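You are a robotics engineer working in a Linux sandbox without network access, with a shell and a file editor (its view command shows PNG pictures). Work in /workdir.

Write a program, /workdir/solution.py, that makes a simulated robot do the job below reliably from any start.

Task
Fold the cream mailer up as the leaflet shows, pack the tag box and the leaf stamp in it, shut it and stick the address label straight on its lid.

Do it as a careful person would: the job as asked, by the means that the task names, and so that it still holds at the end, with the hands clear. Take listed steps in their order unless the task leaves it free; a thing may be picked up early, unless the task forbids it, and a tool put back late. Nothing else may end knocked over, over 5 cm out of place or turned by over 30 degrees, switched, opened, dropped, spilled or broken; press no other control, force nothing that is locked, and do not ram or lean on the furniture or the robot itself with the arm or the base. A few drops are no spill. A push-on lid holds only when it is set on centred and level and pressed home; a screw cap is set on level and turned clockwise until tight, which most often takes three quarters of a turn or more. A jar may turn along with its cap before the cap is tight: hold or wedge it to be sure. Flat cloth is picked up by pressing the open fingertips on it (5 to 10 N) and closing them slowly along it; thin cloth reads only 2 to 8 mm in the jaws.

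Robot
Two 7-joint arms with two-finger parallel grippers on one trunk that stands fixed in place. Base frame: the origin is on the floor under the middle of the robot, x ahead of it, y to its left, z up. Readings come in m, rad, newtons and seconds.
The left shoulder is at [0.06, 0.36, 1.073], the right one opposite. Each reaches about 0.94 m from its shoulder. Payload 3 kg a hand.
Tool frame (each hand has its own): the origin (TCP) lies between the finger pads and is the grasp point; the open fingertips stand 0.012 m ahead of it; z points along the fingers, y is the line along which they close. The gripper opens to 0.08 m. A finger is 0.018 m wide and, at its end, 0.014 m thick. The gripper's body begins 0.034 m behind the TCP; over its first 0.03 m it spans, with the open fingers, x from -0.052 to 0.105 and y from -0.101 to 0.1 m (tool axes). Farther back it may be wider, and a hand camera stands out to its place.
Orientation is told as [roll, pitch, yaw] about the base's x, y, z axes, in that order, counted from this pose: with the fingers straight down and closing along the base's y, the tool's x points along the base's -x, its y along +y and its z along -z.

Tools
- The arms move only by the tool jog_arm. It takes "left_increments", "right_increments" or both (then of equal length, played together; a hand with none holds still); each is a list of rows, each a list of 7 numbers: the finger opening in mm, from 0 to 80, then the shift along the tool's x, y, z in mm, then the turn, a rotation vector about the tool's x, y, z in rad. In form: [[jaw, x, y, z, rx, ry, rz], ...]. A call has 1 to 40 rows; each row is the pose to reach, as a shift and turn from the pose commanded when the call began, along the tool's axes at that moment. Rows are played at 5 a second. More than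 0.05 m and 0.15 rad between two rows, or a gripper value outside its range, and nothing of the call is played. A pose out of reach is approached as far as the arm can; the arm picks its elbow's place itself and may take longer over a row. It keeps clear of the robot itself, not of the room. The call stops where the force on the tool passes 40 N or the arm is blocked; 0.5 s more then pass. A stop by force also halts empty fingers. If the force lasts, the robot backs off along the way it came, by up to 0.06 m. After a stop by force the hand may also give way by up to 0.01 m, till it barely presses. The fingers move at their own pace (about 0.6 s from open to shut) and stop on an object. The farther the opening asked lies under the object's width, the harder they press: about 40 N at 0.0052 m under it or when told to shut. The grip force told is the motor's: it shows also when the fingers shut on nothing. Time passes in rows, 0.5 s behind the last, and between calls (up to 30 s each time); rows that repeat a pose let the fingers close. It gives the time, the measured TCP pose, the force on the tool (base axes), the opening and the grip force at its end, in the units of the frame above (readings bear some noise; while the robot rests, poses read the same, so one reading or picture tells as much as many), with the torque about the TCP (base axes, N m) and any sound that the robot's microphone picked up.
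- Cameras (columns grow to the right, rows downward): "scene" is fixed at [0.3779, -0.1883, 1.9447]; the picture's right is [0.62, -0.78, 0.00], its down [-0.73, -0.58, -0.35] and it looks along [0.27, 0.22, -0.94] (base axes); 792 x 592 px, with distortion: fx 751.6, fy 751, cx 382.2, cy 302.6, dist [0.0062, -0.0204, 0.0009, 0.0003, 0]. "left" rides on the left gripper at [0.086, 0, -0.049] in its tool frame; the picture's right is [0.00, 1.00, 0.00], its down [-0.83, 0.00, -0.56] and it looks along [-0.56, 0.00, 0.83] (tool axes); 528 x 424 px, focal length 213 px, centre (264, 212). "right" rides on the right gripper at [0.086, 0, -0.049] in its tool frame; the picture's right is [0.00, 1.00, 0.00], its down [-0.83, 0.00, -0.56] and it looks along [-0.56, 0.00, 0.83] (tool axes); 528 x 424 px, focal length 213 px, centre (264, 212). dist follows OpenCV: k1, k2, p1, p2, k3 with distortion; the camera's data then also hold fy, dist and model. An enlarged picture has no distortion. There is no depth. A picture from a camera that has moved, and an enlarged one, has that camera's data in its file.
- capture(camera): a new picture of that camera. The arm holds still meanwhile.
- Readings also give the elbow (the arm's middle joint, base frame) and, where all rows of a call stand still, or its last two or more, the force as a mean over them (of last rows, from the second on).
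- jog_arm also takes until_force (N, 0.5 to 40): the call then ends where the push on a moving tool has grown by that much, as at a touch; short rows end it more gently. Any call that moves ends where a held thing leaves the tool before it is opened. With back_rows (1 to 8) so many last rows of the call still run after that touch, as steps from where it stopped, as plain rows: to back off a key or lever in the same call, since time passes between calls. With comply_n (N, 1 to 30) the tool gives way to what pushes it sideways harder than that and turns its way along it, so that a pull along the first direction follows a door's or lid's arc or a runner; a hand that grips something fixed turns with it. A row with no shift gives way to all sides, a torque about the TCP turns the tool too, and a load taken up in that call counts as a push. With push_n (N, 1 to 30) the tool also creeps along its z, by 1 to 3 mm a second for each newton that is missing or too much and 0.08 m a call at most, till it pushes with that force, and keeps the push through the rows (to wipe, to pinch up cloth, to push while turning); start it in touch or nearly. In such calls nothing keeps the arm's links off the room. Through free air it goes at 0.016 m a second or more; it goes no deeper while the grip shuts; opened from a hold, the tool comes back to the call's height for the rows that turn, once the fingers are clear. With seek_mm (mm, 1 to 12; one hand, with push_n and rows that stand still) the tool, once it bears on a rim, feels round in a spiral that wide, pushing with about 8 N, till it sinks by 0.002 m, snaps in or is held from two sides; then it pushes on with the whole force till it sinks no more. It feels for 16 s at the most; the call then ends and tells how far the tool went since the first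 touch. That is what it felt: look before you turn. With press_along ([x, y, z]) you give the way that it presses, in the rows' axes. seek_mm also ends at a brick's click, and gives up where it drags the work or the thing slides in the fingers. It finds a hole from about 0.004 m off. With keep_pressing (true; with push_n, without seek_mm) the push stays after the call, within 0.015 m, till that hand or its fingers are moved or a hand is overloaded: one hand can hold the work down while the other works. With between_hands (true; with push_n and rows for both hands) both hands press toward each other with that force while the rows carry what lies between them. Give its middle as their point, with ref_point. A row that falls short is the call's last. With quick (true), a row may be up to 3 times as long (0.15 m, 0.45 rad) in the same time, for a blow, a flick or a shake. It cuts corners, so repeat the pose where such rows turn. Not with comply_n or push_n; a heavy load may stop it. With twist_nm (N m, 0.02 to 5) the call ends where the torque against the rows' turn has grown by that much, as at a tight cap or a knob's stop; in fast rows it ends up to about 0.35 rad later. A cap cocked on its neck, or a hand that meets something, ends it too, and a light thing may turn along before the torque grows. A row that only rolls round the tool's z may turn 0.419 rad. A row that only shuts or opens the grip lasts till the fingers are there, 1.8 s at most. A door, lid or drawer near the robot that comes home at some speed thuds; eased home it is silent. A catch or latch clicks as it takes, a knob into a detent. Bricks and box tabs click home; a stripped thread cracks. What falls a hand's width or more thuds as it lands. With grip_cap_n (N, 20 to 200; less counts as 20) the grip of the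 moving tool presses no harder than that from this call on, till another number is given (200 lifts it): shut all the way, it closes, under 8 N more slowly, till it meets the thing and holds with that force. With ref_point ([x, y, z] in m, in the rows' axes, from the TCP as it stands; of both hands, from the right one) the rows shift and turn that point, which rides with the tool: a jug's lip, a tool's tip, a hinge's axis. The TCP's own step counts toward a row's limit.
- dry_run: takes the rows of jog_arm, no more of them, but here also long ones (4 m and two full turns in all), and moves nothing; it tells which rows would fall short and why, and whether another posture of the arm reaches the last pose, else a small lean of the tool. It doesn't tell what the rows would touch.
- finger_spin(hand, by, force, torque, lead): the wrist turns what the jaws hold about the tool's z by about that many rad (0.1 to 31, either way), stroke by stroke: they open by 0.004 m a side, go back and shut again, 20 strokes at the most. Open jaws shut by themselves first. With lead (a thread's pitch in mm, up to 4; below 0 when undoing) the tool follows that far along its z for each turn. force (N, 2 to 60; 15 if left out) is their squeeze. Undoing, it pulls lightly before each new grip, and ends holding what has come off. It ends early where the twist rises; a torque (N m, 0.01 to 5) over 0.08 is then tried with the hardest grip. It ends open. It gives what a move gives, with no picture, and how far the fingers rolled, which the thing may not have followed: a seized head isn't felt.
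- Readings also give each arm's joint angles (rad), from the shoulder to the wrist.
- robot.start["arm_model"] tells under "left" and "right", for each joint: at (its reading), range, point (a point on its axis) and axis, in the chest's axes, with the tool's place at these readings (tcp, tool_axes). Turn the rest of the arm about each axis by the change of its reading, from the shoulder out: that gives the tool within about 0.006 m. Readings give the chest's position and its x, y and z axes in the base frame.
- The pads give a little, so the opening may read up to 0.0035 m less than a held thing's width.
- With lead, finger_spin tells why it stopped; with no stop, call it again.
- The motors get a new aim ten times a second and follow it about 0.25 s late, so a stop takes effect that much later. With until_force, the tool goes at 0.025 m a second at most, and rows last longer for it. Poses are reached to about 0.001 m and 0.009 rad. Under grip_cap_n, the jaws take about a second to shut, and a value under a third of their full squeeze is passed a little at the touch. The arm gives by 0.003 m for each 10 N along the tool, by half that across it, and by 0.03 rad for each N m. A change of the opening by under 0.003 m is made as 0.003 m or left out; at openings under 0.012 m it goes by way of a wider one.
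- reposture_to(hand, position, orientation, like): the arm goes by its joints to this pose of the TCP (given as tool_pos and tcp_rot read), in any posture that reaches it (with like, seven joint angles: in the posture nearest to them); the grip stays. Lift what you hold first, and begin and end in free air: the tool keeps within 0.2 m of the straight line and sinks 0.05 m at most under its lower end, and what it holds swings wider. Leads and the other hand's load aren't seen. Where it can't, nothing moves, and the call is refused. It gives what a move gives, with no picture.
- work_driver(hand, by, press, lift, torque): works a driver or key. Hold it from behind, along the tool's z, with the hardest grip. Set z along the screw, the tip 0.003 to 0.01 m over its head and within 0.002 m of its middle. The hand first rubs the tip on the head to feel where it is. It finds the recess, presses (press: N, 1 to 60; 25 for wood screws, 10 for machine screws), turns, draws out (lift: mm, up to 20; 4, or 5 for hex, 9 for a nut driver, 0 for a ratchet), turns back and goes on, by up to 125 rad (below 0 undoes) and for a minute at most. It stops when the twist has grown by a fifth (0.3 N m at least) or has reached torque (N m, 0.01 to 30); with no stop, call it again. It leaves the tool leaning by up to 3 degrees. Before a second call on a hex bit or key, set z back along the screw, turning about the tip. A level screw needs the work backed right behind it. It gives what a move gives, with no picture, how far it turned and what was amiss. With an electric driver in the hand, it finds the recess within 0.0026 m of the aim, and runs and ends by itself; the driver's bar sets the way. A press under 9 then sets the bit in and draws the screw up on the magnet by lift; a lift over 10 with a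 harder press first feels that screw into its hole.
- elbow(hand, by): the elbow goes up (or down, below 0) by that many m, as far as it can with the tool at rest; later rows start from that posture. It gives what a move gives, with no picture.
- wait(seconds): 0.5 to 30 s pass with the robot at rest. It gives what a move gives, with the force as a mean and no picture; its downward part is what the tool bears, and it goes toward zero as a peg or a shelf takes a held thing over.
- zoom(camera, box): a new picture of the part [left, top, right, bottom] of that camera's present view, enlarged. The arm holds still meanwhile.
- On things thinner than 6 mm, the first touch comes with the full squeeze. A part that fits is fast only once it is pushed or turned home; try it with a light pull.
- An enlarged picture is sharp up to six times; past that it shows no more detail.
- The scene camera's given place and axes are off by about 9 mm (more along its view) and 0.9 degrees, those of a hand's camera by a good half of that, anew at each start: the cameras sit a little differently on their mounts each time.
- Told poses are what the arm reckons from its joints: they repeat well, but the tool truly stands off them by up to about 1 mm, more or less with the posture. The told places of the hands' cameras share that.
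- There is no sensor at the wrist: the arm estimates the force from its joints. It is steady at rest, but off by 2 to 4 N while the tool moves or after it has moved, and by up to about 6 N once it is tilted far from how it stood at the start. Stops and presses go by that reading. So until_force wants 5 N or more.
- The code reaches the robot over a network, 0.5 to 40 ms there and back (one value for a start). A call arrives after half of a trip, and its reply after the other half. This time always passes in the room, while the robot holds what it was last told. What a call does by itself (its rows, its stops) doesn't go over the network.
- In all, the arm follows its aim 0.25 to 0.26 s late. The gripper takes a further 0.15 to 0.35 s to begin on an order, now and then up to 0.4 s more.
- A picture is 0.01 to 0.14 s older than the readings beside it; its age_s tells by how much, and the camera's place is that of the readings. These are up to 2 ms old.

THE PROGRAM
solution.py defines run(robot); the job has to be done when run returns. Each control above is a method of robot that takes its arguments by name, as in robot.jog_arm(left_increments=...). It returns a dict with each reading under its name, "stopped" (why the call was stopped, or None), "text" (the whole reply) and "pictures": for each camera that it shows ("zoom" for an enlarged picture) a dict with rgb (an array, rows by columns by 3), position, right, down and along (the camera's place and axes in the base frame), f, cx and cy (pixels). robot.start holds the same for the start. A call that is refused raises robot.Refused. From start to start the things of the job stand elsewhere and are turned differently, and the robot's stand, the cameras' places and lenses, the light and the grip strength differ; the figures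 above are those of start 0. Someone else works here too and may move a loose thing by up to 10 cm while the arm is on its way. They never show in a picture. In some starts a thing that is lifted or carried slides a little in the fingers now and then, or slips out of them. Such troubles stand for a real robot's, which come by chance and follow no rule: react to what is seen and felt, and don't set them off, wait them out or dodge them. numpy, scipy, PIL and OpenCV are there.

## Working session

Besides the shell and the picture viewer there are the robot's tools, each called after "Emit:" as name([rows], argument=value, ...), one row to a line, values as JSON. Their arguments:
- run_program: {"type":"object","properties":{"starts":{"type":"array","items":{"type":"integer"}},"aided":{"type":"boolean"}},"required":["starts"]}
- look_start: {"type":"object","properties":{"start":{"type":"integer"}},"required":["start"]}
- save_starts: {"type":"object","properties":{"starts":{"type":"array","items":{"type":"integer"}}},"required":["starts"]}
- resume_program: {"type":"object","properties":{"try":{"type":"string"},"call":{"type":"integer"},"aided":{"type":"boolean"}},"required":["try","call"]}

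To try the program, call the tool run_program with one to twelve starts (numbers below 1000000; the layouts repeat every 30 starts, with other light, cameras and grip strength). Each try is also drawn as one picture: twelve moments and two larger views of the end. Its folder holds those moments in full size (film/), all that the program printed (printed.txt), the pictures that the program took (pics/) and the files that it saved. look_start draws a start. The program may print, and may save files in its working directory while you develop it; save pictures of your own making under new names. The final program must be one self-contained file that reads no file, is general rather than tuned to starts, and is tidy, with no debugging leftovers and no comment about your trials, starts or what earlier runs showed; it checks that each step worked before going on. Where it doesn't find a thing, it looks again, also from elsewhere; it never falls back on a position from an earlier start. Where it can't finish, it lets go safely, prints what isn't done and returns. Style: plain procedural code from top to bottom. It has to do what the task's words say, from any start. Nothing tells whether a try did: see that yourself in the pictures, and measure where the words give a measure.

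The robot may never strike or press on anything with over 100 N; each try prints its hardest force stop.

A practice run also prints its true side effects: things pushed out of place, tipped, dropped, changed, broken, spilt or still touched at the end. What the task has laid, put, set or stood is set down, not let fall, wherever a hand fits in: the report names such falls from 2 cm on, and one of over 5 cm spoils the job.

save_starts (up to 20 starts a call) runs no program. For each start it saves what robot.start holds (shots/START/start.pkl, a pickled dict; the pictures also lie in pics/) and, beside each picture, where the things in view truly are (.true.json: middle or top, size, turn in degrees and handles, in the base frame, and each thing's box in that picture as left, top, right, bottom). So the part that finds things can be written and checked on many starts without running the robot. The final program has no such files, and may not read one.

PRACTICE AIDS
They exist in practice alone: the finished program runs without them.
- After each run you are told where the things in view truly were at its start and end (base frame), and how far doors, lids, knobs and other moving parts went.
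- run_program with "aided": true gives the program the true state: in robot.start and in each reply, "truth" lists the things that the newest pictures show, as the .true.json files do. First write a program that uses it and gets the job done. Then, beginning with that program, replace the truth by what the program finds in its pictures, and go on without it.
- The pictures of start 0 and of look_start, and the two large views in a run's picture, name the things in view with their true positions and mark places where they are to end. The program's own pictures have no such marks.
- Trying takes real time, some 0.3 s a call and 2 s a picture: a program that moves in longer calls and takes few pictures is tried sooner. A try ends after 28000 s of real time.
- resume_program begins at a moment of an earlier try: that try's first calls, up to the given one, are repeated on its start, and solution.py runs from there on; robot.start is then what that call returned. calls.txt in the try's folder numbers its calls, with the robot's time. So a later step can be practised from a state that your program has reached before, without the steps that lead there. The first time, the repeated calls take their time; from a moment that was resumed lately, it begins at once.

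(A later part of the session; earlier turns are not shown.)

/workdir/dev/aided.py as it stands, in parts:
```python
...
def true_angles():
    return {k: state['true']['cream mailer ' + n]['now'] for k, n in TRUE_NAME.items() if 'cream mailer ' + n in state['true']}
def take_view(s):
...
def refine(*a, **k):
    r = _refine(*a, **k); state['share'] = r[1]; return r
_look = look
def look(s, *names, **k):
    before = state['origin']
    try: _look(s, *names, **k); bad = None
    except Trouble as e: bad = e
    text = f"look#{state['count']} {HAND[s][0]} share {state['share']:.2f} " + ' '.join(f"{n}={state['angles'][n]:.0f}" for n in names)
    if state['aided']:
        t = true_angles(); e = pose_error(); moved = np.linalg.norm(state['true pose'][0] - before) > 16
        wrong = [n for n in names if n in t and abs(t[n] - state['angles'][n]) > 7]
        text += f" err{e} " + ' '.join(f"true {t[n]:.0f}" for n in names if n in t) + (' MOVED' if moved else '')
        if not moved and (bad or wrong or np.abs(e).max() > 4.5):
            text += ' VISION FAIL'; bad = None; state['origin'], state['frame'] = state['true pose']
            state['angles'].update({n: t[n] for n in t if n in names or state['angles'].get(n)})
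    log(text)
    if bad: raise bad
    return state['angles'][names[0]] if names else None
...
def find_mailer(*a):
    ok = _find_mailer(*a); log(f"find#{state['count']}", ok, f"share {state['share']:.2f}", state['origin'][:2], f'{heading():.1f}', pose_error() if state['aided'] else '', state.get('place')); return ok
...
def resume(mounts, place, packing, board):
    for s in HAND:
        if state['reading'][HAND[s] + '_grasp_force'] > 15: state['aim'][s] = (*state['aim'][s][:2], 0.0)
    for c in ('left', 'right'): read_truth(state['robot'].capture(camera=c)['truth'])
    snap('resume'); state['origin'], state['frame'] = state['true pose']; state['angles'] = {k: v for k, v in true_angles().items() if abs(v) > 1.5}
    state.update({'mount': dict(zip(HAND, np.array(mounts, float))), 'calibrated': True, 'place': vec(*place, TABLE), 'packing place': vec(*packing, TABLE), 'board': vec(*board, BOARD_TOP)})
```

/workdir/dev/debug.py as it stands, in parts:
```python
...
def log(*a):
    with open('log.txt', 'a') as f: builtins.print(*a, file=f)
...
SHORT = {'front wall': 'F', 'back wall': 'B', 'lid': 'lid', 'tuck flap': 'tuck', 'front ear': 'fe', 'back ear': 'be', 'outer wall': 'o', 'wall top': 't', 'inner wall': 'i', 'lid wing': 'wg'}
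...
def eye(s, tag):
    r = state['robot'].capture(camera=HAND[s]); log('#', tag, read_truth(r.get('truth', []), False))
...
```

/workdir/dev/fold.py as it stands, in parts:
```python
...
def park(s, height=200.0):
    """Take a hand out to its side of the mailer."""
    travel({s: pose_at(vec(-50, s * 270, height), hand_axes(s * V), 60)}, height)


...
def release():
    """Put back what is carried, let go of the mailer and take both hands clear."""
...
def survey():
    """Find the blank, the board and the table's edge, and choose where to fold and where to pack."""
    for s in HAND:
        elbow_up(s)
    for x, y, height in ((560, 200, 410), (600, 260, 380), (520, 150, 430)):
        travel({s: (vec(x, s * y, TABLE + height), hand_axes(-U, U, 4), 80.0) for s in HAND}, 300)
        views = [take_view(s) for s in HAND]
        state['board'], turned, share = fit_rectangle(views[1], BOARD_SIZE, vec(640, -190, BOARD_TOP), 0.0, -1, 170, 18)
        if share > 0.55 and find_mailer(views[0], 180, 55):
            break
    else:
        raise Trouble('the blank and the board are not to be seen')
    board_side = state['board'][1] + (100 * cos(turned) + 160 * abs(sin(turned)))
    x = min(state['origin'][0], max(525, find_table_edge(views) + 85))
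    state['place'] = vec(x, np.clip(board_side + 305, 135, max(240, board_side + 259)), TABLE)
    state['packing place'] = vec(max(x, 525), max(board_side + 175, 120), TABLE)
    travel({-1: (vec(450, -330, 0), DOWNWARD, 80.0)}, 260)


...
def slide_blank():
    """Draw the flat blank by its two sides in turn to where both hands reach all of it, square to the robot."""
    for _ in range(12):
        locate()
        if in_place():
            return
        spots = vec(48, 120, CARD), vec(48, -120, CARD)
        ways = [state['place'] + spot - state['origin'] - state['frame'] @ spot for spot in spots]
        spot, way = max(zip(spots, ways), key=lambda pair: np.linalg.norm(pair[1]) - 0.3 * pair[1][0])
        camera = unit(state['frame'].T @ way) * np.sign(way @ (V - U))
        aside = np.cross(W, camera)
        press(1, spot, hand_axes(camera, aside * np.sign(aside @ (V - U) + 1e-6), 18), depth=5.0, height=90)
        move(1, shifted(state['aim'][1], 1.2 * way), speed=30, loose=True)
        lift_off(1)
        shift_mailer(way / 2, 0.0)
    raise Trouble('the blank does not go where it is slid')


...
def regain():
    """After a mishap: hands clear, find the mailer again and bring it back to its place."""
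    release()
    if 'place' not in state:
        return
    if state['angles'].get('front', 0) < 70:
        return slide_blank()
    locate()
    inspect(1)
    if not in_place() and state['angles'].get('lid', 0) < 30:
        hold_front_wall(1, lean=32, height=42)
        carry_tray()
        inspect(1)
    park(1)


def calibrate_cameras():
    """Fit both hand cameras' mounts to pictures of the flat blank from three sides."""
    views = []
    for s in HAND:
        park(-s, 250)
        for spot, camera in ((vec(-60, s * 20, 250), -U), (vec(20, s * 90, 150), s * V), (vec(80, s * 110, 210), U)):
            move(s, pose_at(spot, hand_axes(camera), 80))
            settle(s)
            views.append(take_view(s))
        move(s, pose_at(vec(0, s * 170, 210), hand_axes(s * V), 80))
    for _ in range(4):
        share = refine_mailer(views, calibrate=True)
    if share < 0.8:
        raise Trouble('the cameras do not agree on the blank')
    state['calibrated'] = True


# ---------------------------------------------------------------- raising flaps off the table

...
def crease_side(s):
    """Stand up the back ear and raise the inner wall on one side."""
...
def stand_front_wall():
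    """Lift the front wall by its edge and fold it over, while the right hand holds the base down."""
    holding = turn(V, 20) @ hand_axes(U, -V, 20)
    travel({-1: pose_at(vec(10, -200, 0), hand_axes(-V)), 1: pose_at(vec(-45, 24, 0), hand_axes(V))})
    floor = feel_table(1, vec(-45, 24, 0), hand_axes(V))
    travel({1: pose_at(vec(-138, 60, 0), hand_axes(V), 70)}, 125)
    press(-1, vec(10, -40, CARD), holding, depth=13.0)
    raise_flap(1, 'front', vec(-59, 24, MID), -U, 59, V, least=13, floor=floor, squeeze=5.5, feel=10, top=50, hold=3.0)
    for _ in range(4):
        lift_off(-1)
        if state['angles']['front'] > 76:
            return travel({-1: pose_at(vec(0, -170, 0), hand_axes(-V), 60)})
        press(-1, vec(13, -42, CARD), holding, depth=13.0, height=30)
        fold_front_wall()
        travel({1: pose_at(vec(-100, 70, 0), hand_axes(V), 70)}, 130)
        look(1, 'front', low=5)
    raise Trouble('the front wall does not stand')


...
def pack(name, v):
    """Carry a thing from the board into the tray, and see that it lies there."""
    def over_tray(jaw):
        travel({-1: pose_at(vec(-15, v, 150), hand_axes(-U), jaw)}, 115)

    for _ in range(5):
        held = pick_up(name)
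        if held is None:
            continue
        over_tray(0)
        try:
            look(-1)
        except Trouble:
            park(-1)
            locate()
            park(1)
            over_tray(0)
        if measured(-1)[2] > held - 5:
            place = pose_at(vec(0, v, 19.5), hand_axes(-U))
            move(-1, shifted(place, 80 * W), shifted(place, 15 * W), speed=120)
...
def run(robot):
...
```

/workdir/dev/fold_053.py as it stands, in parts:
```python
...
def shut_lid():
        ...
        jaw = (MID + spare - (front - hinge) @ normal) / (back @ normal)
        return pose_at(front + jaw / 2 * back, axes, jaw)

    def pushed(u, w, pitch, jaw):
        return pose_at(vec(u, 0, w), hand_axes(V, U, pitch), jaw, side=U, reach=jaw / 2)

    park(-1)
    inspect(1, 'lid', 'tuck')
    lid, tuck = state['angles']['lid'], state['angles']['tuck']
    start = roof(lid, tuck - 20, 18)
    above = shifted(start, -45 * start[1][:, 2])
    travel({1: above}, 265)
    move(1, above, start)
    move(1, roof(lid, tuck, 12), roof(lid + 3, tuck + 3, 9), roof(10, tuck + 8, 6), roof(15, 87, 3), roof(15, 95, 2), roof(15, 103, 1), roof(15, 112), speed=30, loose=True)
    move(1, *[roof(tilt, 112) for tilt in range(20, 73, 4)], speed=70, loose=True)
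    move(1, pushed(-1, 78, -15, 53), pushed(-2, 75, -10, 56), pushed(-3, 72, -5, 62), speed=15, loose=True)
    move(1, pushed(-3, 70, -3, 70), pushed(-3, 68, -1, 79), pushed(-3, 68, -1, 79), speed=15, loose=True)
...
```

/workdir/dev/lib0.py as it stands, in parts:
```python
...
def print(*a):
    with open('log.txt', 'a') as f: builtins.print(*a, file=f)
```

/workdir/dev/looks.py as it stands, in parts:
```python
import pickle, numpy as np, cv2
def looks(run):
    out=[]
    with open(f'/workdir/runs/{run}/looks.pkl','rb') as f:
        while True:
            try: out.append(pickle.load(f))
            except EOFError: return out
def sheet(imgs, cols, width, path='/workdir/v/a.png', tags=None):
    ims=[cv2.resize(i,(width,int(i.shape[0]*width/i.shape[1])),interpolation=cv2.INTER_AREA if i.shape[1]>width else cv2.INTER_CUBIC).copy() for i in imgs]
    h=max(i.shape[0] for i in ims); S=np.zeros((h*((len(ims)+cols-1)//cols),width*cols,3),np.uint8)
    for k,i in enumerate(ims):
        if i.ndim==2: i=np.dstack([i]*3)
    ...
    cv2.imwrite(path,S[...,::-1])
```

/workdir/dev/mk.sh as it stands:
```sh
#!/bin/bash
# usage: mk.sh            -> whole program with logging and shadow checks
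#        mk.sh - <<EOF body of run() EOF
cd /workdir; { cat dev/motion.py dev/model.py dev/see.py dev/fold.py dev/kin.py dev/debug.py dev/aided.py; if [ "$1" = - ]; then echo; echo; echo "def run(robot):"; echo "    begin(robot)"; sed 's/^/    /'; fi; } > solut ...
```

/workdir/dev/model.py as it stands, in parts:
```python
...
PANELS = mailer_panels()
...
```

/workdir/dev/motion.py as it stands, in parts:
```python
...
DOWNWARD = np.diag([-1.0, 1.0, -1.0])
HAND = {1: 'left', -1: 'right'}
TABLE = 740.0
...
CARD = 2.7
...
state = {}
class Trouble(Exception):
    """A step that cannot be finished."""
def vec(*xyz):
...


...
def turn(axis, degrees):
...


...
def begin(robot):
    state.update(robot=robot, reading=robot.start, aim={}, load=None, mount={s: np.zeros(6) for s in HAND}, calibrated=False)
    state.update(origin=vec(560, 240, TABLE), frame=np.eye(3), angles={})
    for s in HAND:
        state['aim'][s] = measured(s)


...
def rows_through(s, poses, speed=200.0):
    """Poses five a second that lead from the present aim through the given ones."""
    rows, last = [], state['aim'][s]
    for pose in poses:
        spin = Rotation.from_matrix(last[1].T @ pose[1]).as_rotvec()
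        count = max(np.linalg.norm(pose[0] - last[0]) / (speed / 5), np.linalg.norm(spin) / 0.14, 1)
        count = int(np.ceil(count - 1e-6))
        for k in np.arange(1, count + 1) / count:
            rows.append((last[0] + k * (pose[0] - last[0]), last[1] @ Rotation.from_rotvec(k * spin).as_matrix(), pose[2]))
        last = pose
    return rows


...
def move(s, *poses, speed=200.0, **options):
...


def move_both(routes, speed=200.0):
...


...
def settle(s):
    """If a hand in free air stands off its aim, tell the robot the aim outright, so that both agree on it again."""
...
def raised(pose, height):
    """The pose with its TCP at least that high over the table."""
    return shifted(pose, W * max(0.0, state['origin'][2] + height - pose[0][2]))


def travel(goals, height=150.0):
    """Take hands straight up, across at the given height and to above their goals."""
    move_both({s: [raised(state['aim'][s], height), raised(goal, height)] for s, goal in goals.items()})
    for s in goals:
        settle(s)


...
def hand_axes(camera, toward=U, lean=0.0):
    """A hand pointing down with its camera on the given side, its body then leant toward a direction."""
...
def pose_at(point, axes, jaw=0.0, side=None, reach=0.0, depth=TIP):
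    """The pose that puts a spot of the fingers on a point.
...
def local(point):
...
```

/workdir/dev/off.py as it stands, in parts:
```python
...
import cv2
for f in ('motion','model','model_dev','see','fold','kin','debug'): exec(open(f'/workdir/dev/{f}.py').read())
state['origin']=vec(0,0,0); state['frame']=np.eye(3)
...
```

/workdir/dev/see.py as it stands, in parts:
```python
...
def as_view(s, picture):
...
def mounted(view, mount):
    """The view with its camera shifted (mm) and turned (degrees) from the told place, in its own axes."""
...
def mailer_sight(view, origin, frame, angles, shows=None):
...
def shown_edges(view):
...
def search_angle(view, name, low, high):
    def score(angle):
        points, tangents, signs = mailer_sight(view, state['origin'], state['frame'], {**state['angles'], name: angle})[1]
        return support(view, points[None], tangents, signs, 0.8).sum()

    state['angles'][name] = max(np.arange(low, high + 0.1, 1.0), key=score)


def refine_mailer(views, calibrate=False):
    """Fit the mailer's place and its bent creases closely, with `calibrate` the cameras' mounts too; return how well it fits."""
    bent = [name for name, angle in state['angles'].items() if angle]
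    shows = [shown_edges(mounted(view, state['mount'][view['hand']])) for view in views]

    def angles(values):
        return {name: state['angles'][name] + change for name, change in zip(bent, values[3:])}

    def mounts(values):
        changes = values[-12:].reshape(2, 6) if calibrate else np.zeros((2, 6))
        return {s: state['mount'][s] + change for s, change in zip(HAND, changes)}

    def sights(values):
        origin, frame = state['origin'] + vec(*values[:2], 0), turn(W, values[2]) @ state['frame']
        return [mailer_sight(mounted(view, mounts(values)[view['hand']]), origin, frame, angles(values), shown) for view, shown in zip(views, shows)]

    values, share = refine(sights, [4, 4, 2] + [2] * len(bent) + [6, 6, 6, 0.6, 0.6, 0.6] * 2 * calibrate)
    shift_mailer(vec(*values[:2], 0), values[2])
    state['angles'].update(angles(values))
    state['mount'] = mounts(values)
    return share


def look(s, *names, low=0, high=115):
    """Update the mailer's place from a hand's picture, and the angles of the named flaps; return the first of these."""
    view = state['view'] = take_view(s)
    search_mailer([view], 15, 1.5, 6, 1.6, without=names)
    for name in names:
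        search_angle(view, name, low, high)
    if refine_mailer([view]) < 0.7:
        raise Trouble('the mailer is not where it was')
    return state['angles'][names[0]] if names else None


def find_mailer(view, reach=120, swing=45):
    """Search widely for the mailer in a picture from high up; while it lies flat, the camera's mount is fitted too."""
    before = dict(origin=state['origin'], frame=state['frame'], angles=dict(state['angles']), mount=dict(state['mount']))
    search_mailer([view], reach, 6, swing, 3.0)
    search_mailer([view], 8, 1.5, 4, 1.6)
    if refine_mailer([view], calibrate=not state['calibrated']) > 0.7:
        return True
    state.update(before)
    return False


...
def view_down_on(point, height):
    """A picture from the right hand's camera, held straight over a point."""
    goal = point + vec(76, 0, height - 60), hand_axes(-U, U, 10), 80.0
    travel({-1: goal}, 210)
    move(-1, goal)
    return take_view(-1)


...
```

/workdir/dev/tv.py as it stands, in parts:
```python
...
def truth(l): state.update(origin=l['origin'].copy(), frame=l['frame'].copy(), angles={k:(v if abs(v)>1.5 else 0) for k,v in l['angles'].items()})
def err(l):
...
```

```bash
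cd /workdir && python3 - <<'E'
exec(open('/workdir/dev/tv.py').read())
L=looks('053_start2')
for s,extra in ((1,[]),(1,[2,9]),(-1,[]),(-1,[1])):
    state['mount']={s:np.zeros(6) for s in HAND}
    C=[l for l in L if l['kind']=='calib' and l['s']==s]+[L[k] for k in extra]; truth(C[0])
    views=[as_view(l['s'],l['picture']) for l in C]
    for it in range(4): sh=refine_mailer(views,True)
    print(s,extra,round(sh,2),state['mount'][s].round(2).tolist(),err(C[0]))
    out=''
    for k,l in enumerate(L):
        if l['kind'] in('look','calib') and l['s']==s: truth(l); refine_mailer([as_view(s,l['picture'])]); out+=f'{k}{err(l)} '
    print('   ',out)
print([round(l['picture']['age_s'],2) for l in L],L[0]['picture']['f'],L[1]['picture']['f'])
E
```

```text
1 [] 1.0 [1.54, 4.44, 5.39, 0.29, 0.08, -0.1] [-0.3  0.4  0. ]
    3[-0.5  0.4  0. ] 4[-0.1  0.1  0.1] 5[-0.4  0.5  0. ] 9[-0.4  0.1  0.2] 10[-0.8  0.1  0.3] 11[-0.6 -0.1  0.3] 12[0.1 0.3 0.5] 13[0.2 0.2 0.3] 19[-0.2  1.8  0. ] 20[-0.   1.2  0.3] 21[-0.9  1.8  0.2] 22[-0.1  1.5  0.6] 25[0.2 1.1 0.3] 26[-0.5  1.  -0. ] 27[-0.9  0.2  0.1] 29[-1.3  1.2 -0.4] 32[-1.5  1.3  0.4] 33[-0.2  1.   0.5] 34[0.5 0.5 0.1] 37[-1.3  0.6  0.3] 38[0.4 0.7 0.6] 40[-0.1  2.4  0.4] 41[-1.   2.1  0.1] 
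1 [2, 9] 0.99 [1.75, 4.55, 5.49, 0.32, 0.02, 0.03] [-0.5  0.5 -0.1]
    3[-0.6  0.4 -0.1] 4[-0.2  0.1  0. ] 5[-0.6  0.6 -0.1] 9[-0.7  0.4  0.1] 10[-1.1  0.4  0.2] 11[-1.1  0.1  0.1] 12[-0.4  0.4  0.3] 13[-0.2  0.3  0.2] 19[-0.2  1.4 -0.1] 20[0.  0.7 0.2] 21[-1.   1.6  0. ] 22[-0.2  1.2  0.5] 25[-0.1  0.9  0.2] 26[-0.8  0.9 -0.2] 27[-1.3  0.3  0. ] 29[-1.4  1.1 -0.6] 32[-1.6  1.1  0.3] 33[-0.5  1.   0.4] 34[0.2 0.4 0.1] 37[-1.4  0.4  0.2] 38[0.2 0.6 0.4] 40[-0.2  2.3  0.3] 41[-1.2  2.  -0. ] 
-1 [] 0.98 [0.4, -3.21, -17.31, -0.14, 0.46, 0.42] [ 0.4  1.8 -0.4]
    6[ 0.4  1.8 -0.4] 7[ 0.4  1.8 -0.4] 8[ 0.4  1.8 -0.4] 14[ 0.2  2.4 -0.1] 15[-0.5  2.9 -0.1] 16[-0.   2.8 -0.1] 17[ 0.9  2.7 -0.1] 18[ 1.   3.  -0.4] 23[ 0.8  1.9 -0.4] 24[ 0.2  1.7 -0.2] 28[ 0.6  2.4 -0.2] 35[ 0.9  1.5 -0.4] 36[ 0.9  1.2 -0.1] 
-1 [1] 0.98 [0.29, -3.22, -17.16, -0.12, 0.49, 0.28] [ 0.3  1.9 -0.3]
    6[ 0.3  1.6 -0.2] 7[ 0.4  1.8 -0.3] 8[ 0.2  1.9 -0.3] 14[-0.1  2.  -0.1] 15[-0.8  2.5  0. ] 16[-0.5  2.4  0. ] 17[0.4 2.5 0. ] 18[ 0.6  2.8 -0.4] 23[ 0.5  2.1 -0.3] 24[-0.1  1.8 -0.1] 28[ 0.1  2.2 -0. ] 35[ 0.6  1.5 -0.2] 36[ 0.8  1.3 -0.1] 
[0.03, 0.03, 0.04, 0.04, 0.04, 0.04, 0.04, 0.05, 0.03, 0.05, 0.02, 0.03, 0.03, 0.03, 0.03, 0.02, 0.03, 0.02, 0.04, 0.02, 0.03, 0.05, 0.04, 0.04, 0.05, 0.04, 0.03, 0.04, 0.03, 0.03, 0.03, 0.03, 0.04, 0.05, 0.05, 0.02, 0.03, 0.05, 0.05, 0.03, 0.05, 0.05] 212.7 212.7
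```

```bash
cd /workdir && python3 - <<'E'
def sub(t,a,b):
    assert t.count(a)==1,(t.count(a),a); return t.replace(a,b)
def between(t,a,b,new):
    i=t.index(a); j=t.index(b,i) if b else len(t); return t[:i]+new+t[j:]
p='/workdir/dev/see.py'; t=open(p).read()
t=between(t,"def refine_mailer(","def look(",'''def refine_mailer(views, calibrate=False):
    """Fit the mailer's place and bent creases to one hand's views, with `calibrate` its camera's mount too; return how well it fits."""
    s = views[0]['hand']
    bent = [name for name, angle in state['angles'].items() if angle]
    shows = [shown_edges(mounted(view, state['mount'][s])) for view in views]

    def unpacked(values):
        angles = {name: state['angles'][name] + change for name, change in zip(bent, values[3:])}
        mount = state['mount'][s] + (values[-6:] if calibrate else 0.0)
        return mount, state['origin'] + vec(*values[:2], 0), turn(W, values[2]) @ state['frame'], angles

    def sights(values):
        mount, *pose = unpacked(values)
        return [mailer_sight(mounted(view, mount), *pose, shown) for view, shown in zip(views, shows)]

    values, share = refine(sights, [4, 4, 2] + [2] * len(bent) + [6, 6, 9, 0.6, 0.6, 0.6] * calibrate)
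    state['mount'][s], state['origin'], state['frame'], state['angles'] = unpacked(values)
    return share


''')
t=sub(t,"if refine_mailer([view]) < 0.7:","if refine_mailer([view]) < 0.72:")
t=sub(t,"""    if refine_mailer([view], calibrate=not state['calibrated']) > 0.7:
""","""    if max(refine_mailer([view], calibrate=not state['calibrated']) for _ in range(2)) > 0.72:
""")
open(p,'w').write(t)
p='/workdir/dev/fold.py'; t=open(p).read()
t=between(t,"def calibrate_cameras():","# ---------------------------------------------------------------- raising flaps",'''def calibrate_cameras():
    """Fit each hand camera's mount to its pictures of the flat blank from three sides."""
    for s in HAND:
        park(-s, 250)
        views = []
        for u, v, w, camera in ((-60, 20, 250, -U), (60, 130, 120, -U), (20, 90, 150, s * V), (60, 120, 200, U)):
            move(s, pose_at(vec(u, s * v, w), hand_axes(camera), 80))
            settle(s)
            views.append(take_view(s))
        move(s, pose_at(vec(0, s * 170, 210), hand_axes(s * V), 80))
        if not find_mailer(views[0]) or max(refine_mailer(views, calibrate=True) for _ in range(4)) < 0.85:
            raise Trouble('the pictures of the blank do not agree')
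    state['calibrated'] = True


''')
t=sub(t,"    if 'place' not in state:\n","    if 'place' not in state:\n")
open(p,'w').write(t)
E
dev/mk.sh - <<'E'
survey(); slide_blank(); calibrate_cameras(); crease_side(1); release()
E
```

```text
(no output)
```

Emit:
run_program(starts=[29], aided=true)

```text
start 29: the program crashed; ended at 118 s after 88 calls; force stops 0; side effects: order box is still touched; order box front is still touched; picture: runs/055_start29/film.png
truly, at the start (base frame, m): cream mailer middle [0.652, 0.299, 0.741], turned -60.0 degrees; tag box middle [0.614, -0.077, 0.757], turned -4.0 degrees; cream mailer inside top [0.656, 0.301, 0.743], turned -60.0 degrees; leaf stamp middle [0.607, -0.176, 0.758], turned -90.0 degrees; address label middle [0.741, -0.136, 0.824], turned -94.0 degrees; cream mailer front wall middle [0.576, 0.255, 0.741], turned to 0.0 degrees (shut 90.0, open 0.0); cream mailer left front ear middle [0.519, 0.357, 0.741], turned to -0.0 degrees (shut 90.0, open 0.0); cream mailer right front ear middle [0.635, 0.155, 0.741], turned to -0.0 degrees (shut 90.0, open 0.0); cream mailer left outer wall middle [0.591, 0.406, 0.741], turned to -0.0 degrees (shut 90.0, open 0.0); brown project board middle [0.705, -0.133, 0.744], turned -94.0 degrees; cream mailer right outer wall middle [0.714, 0.193, 0.741], turned to -0.0 degrees (shut 90.0, open 0.0); cream mailer left wall top middle [0.575, 0.435, 0.741], turned to 0.0 degrees (shut 90.0, open 0.0); cream mailer back wall middle [0.729, 0.344, 0.741], turned to -0.0 degrees (shut 90.0, open 0.0); cream mailer right wall top middle [0.73, 0.164, 0.741], turned to 0.0 degrees (shut 90.0, open 0.0); cream mailer left inner wall middle [0.559, 0.463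, 0.741], turned to 0.0 degrees (shut 90.0, open 0.0); cream mailer left back ear middle [0.67, 0.444, 0.741], turned to 0.0 degrees (shut 90.0, open 0.0)
truly, at the end (base frame, m): cream mailer middle [0.582, 0.235, 0.741], turned -88.0 degrees; tag box middle [0.614, -0.077, 0.757], turned -4.0 degrees; cream mailer inside top [0.586, 0.235, 0.743], turned -88.0 degrees; leaf stamp middle [0.607, -0.176, 0.758], turned -90.0 degrees; address label middle [0.741, -0.136, 0.824], turned -94.0 degrees; cream mailer front wall middle [0.493, 0.233, 0.742], turned to 0.0 degrees (shut 90.0, open 0.0); cream mailer right outer wall middle [0.585, 0.112, 0.742], turned to 0.1 degrees (shut 90.0, open 0.0); cream mailer right front ear middle [0.498, 0.117, 0.742], turned to 0.0 degrees (shut 90.0, open 0.0); cream mailer back wall middle [0.67, 0.237, 0.741], turned to -0.0 degrees (shut 90.0, open 0.0); cream mailer right wall top middle [0.586, 0.079, 0.742], turned to 0.3 degrees (shut 90.0, open 0.0); cream mailer left back ear middle [0.666, 0.353, 0.742], turned to 0.1 degrees (shut 90.0, open 0.0); cream mailer right back ear middle [0.672, 0.121, 0.742], turned to 0.1 degrees (shut 90.0, open 0.0); cream mailer left wall top middle [0.577, 0.391, 0.742], turned to 0.4 degrees (shut 90.0, open 0.0); cream mailer left inner wall middle [0.576, 0.423, 0.742], turned to -0.0 degrees (shut 90.0, open 0.0); cream mailer left outer wall middle [0.578, 0.358, 0.741], turned to 0.0 degrees (shut 90.0, open 0.0); cream mailer left front ear middle [0.491, 0.349, 0.742], turned to 0.0 degrees (shut 90.0, open 0.0)
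truly, parts that move: cream mailer front wall turns from 90 (shut) to 0 (open) degrees: 0 at the start, 0 to 0 on the way, 0 at the end; cream mailer left front ear turns from 90 (shut) to 0 (open) degrees: -0 at the start, -0 to -0 on the way, 0 at the end; cream mailer right front ear turns from 90 (shut) to 0 (open) degrees: -0 at the start, -0 to -0 on the way, 0 at the end; cream mailer left outer wall turns from 90 (shut) to 0 (open) degrees: -0 at the start, -0 to -0 on the way, 0 at the end; cream mailer right outer wall turns from 90 (shut) to 0 (open) degrees: -0 at the start, -0 to 0.1 on the way, 0.1 at the end; cream mailer left wall top turns from 90 (shut) to 0 (open) degrees: 0 at the start, 0 to 0.4 on the way, 0.4 at the end; cream mailer back wall turns from 90 (shut) to 0 (open) degrees: -0 at the start, -0 to -0 on the way, -0 at the end; cream mailer right wall top turns from 90 (shut) to 0 (open) degrees: 0 at the start, 0 to 0.3 on the way, 0.3 at the end
Traceback (most recent call last):
  File "solution.py", line 1426, in run
    survey(); slide_blank(); calibrate_cameras(); crease_side(1); release()
                                                  ~~~~~~~~~~~^^^
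  File "solution.py", line 828, in crease_side
    raise_flap(s, ('back ear', s), vec(84, s * 90, MID), s * V, 56, -U, least=24)
    ~~~~~~~~~~^^^^^^^^^^^^^^^^^^^^^^^^^^^^^^^^^^^^^^^^^^^^^^^^^^^^^^^^^^^^^^^^^^^
  File "solution.py", line 792, in raise_flap
    if look(s, name) >= least:
       ~~~~^^^^^^^^^
  File "solution.py", line 1380, in look
    try: _look(s, *names, **k); bad = None
         ~~~~~^^^^^^^^^^^^^^^^
  File "solution.py", line 497, in look
    return state['angles'][names[0]] if names else None
           ~~~~~~~~~~~~~~~^^^^^^^^^^
KeyError: ('back ear', 1)
```

```bash
cd /workdir && cat > dev/lg.sh <<'E'
#!/bin/bash
# the telling lines of a run's log (default: newest run)
cd /workdir; d=${1:-$(ls -d runs/*|tail -1)}; echo "$d $(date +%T)"
grep -E "^[a-z#=!]|stopped|reach|GAP(-|[0-4]( |$))|floor|heard" $d/log.txt | sed -E 's/ (Lbe|Lfe|Rbe|Rfe)=(89|9[0-3])//g; s/ [LR][iot]=(8[5-9]|9[0-4])//g; s/; the commanded pose.*//; s/ hand out of reach, approached as far as the arm can/ SHORT/; s/ tilt 0//; s/ z0//; s/  +/ /g' | cut -c1-190; cat $d/printed.txt
E
dev/lg.sh
```

```text
runs/055_start29 19:45:44
 t1 L[ 4 27 333] j80.0 left SHORT: row 1
 t2 R[ -58 -393 311] j80.0 right SHORT: row 1
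find#1 True share 0.97 [649.9 303.9] 29.7 [ 0.6 5.2 -0.3] None
find#2 True share 0.96 [648.4 301.7] 29.7 [-1.8 4.1 -0.3] [582.9 240. 740. ]
find#3 True share 1.00 [536.1 206.6] 14.0 [-4.4 2.7 0. ] [582.9 240. 740. ]
find#4 True share 0.97 [619.4 239.5] 9.4 [-3. 4.1 -0.2] [582.9 240. 740. ]
find#5 True share 0.98 [564.4 236. ] 4.7 [-3.2 5.3 -0.2] [582.9 240. 740. ]
find#6 True share 0.98 [594.8 237.4] 2.8 [-3. 5.6 -0.3] [582.9 240. 740. ]
find#7 True share 0.99 [578.1 239.9] 1.5 [-2.7 5. -0.1] [582.9 240. 740. ]
find#11 True share 0.99 [577.6 239.5] 1.5 [-3.2 4.6 -0.5] [582.9 240. 740. ]
find#15 True share 0.99 [581.1 232.1] 1.6 [-0. -2.9 -0.4] [582.9 240. 740. ]
mounts {1: array([-2.8, -0.4, 6.8, -0.2, 0. , -0.2]), -1: array([ 2. , -3.7, 3.1, -0.6, 0.1, -0.1])} share 0.98 [-0.3 -0. -0.3]
Traceback (most recent call last):
  File "solution.py", line 1426, in run
    survey(); slide_blank(); calibrate_cameras(); crease_side(1); release()
                                                  ~~~~~~~~~~~^^^
  File "solution.py", line 828, in crease_side
    raise_flap(s, ('back ear', s), vec(84, s * 90, MID), s * V, 56, -U, least=24)
    ~~~~~~~~~~^^^^^^^^^^^^^^^^^^^^^^^^^^^^^^^^^^^^^^^^^^^^^^^^^^^^^^^^^^^^^^^^^^^
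  File "solution.py", line 792, in raise_flap
    if look(s, name) >= least:
       ~~~~^^^^^^^^^
  File "solution.py", line 1380, in look
    try: _look(s, *names, **k); bad = None
         ~~~~~^^^^^^^^^^^^^^^^
  File "solution.py", line 497, in look
    return state['angles'][names[0]] if names else None
           ~~~~~~~~~~~~~~~^^^^^^^^^^
KeyError: ('back ear', 1)
```

```bash
cd /workdir && python3 - <<'E'
def sub(t,a,b):
    assert t.count(a)==1,(t.count(a),a); return t.replace(a,b)
p='/workdir/dev/see.py'; t=open(p).read()
t=sub(t,"        angles = {name: state['angles'][name] + change for name, change in zip(bent, values[3:])}\n","        angles = state['angles'] | {name: state['angles'][name] + change for name, change in zip(bent, values[3:])}\n")
t=sub(t,"for name, angle in state['angles'].items() if angle]","for name, angle in state['angles'].items() if abs(angle) > 3]")
t=sub(t,"    state['angles'][name] = max(np.arange(low, high + 0.1, 1.0), key=score)","    state['angles'][name] = float(max(range(low, high + 1), key=score))")
open(p,'w').write(t)
p='/workdir/dev/fold.py'; t=open(p).read()
t=sub(t,"vec(48, 120, CARD), vec(48, -120, CARD)","vec(48, 142, CARD), vec(48, -142, CARD)")
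t=sub(t,"1.2 * way","1.05 * way")
t=t.replace("state['angles'].get('front', 0)","state['angles']['front']").replace("state['angles'].get('lid', 0)","state['angles']['lid']")
open(p,'w').write(t)
p='/workdir/dev/motion.py'; t=open(p).read()
t=sub(t,"angles={})","angles=dict.fromkeys(PANELS, 0.0))")
open(p,'w').write(t)
p='/workdir/dev/aided.py'; t=open(p).read()
t=sub(t,"state['angles'] = {k: v for k, v in true_angles().items() if abs(v) > 1.5}","state['angles'].update(true_angles())")
t=sub(t,"if n in names or state['angles'].get(n)})","if n in names or abs(state['angles'][n]) > 3})")
t=sub(t,"    except Trouble as e: bad = e\n","    except Trouble as e: bad = e\n")
open(p,'w').write(t)
E
dev/mk.sh; python3 - <<'E'
# dry exercise of every step with a stub robot, to catch plain coding errors
import sys, os; os.makedirs('/tmp/stub',exist_ok=True); os.chdir('/tmp/stub')
src=''.join(open(f'/workdir/dev/{f}.py').read() for f in ('motion','model','see','fold'))
open('/workdir/dev/stub.py','w').write('''
import sys, os
for f in ('motion','model','see','fold'): exec(open(f'/workdir/dev/{f}.py').read())
log=print
def trace(b): pass
class R:
    class Refused(Exception): pass
    def __init__(self):
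        self.p={1:(vec(535,257,1010),DOWNWARD,80.),-1:(vec(370,-640,1020),DOWNWARD,80.)}; self.t=0; self.start=self.read()
    def read(self):
        r=dict(text='heard: click',stopped=None,time_s=self.t)
        for s,h in HAND.items():
            p,A,j=self.p[s]; r.update({h+'_tool_pos':p/1000,h+'_tcp_rot':Rotation.from_matrix(A@DOWNWARD).as_euler('xyz'),h+'_gripper_width':max(j,state.get('w',2.5))/1000,h+'_ft_force':[0,0,0],h+'_joint angles':[0]*7,h+'_grasp_force':0})
        return r
    def jog_arm(self,**k):
        n=0
        for s,h in HAND.items():
            rows=k.get(h+'_increments')
            if rows:
                a=np.array(rows); n=len(a); assert n<=40 and (a[:,0]>=0).all() and (a[:,0]<=80).all(),a[:,0]
                assert np.linalg.norm(np.diff(np.vstack([np.zeros(3),a[:,1:4]]),axis=0),axis=1).max()<50
                p,A,j=self.p[s]; self.p[s]=p+A@a[-1,1:4],A@Rotation.from_rotvec(a[-1,4:]).as_matrix(),a[-1,0]
        self.t+=.5+.2*n; return self.read()
    def wait(self,seconds): self.t+=seconds; return self.read()
    def elbow(self,**k): return self.read()
    def reposture_to(self,**k): return self.read()
sys.path.insert(0,'/workdir/dev'); from looks import looks
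PIC=looks('053_start2')[39]['picture']
def take_view(s): return as_view(s,PIC)
seen={}
def look(s,*names,low=0,high=115):
    state['view']=take_view(s)
    for n in names:
        k=seen[n]=seen.get(n,0)+1; seq={'back ear':[0,43,92],'inner':[0,42],'front':[0,21,87],'front ear':[0,90],'back':[0],'tuck':[0,70],'wing':[0,93],'lid':[0,91]}[n if isinstance(n,str) else n[0]]
        state['angles'][n]=seq[min(k,len(seq))-1]
    return state['angles'][names[0]] if names else None
def find_mailer(*a):
    if 'place' in state: state['n']=state.get('n',0)+1; state.update(origin=state['place']+(state['n']<2)*vec(30,20,0),frame=np.eye(3))
    return True
def refine_mailer(*a,**k): return 1
def fit_rectangle(view,size,centre,turned,*a): return centre,turned,1.
def colour_patch(view,name,middle,extent): state['w']={'tag box':48,'leaf stamp':45}.get(name,2.5) if extent[0]>100 else 2.5; return middle
def find_table_edge(v): return 400
r=R(); _a=attempt
def attempt(*a): _a(*a); print('   t',round(r.t))
run(r); regain(); print('ok')
''')
E
python3 dev/stub.py | tr '\n' ' '
```

```text
== find the blank    t 5 == slide it within reach    t 17 == measure it    t 46 == crease its left side    floor -2.0 height 0.5 slack -4.5    floor -2.0 height 0.5 slack -4.5    t 111 == crease its right side    floor -2.0 height 0.5 slack -4.5    floor -2.0 height 0.5 slack -4.5    t 176 == stand the front wall up    floor -2.0 height 0.5 slack -10.0    t 244 == fold the right front ear in    t 271 == fold the left front ear in    t 297 == raise the back wall and lock the left side    t 378 == lock the right side    t 432 == pack the tag box    t 449 == pack the leaf stamp    t 466 == fold the tuck flap    t 503 == fold the left wing    t 540 == fold the right wing    t 578 == shut the lid    t 606 == stick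 the label on    t 671 ok 
```

```bash
cd /workdir && python3 - <<'E'
def sub(t,a,b):
    assert t.count(a)==1,(t.count(a),a); return t.replace(a,b)
p='/workdir/dev/motion.py'; t=open(p).read()
t=sub(t,'''    """Take hands straight up, across at the given height and to above their goals."""
    move_both({s: [raised(state['aim'][s], height), raised(goal, height)] for s, goal in goals.items()})
''','''    """Take hands up to at least the given height, across, and only then down to that height over their goals."""
    routes = {}
    for s, goal in goals.items():
        level = max(height, min(state['aim'][s][0][2] - TABLE, 260))
        routes[s] = [raised(state['aim'][s], height), raised(goal, level), raised(goal, height)]
    move_both(routes)
''')
t=sub(t,"state['origin'][2] + height","TABLE + height")
t=sub(t,"""        count = max(np.linalg.norm(pose[0] - last[0]) / (speed / 5), np.linalg.norm(spin) / 0.14, 1)
""","""        count = max(np.linalg.norm(pose[0] - last[0]) / (speed / 5), np.linalg.norm(spin) / 0.14, 1)
""")
open(p,'w').write(t)
p='/workdir/dev/see.py'; t=open(p).read()
t=sub(t,"    travel({-1: goal}, 210)\n","    travel({-1: goal}, 255)\n")
open(p,'w').write(t)
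p='/workdir/dev/fold.py'; t=open(p).read()
t=sub(t,"""    x = min(state['origin'][0], max(525, find_table_edge(views) + 85))
""","""    edge = find_table_edge(views)
    x = min(state['origin'][0], max(525, edge + 85))
""")
t=sub(t,"vec(max(x, 525), max(board_side + 175, 120), TABLE)","vec(max(525, edge + 78), max(board_side + 200, 120), TABLE)")
t=sub(t,"""            continue
        over_tray(0)
""","""            continue
        travel({-1: pose_at(vec(-15, min(-255, local(state['load'][0])[1]), 0), hand_axes(-U))}, 115)
        over_tray(0)
""")
open(p,'w').write(t)
E
python3 dev/stub.py | tail -2; dev/mk.sh
```

```text
   t 695
ok
```

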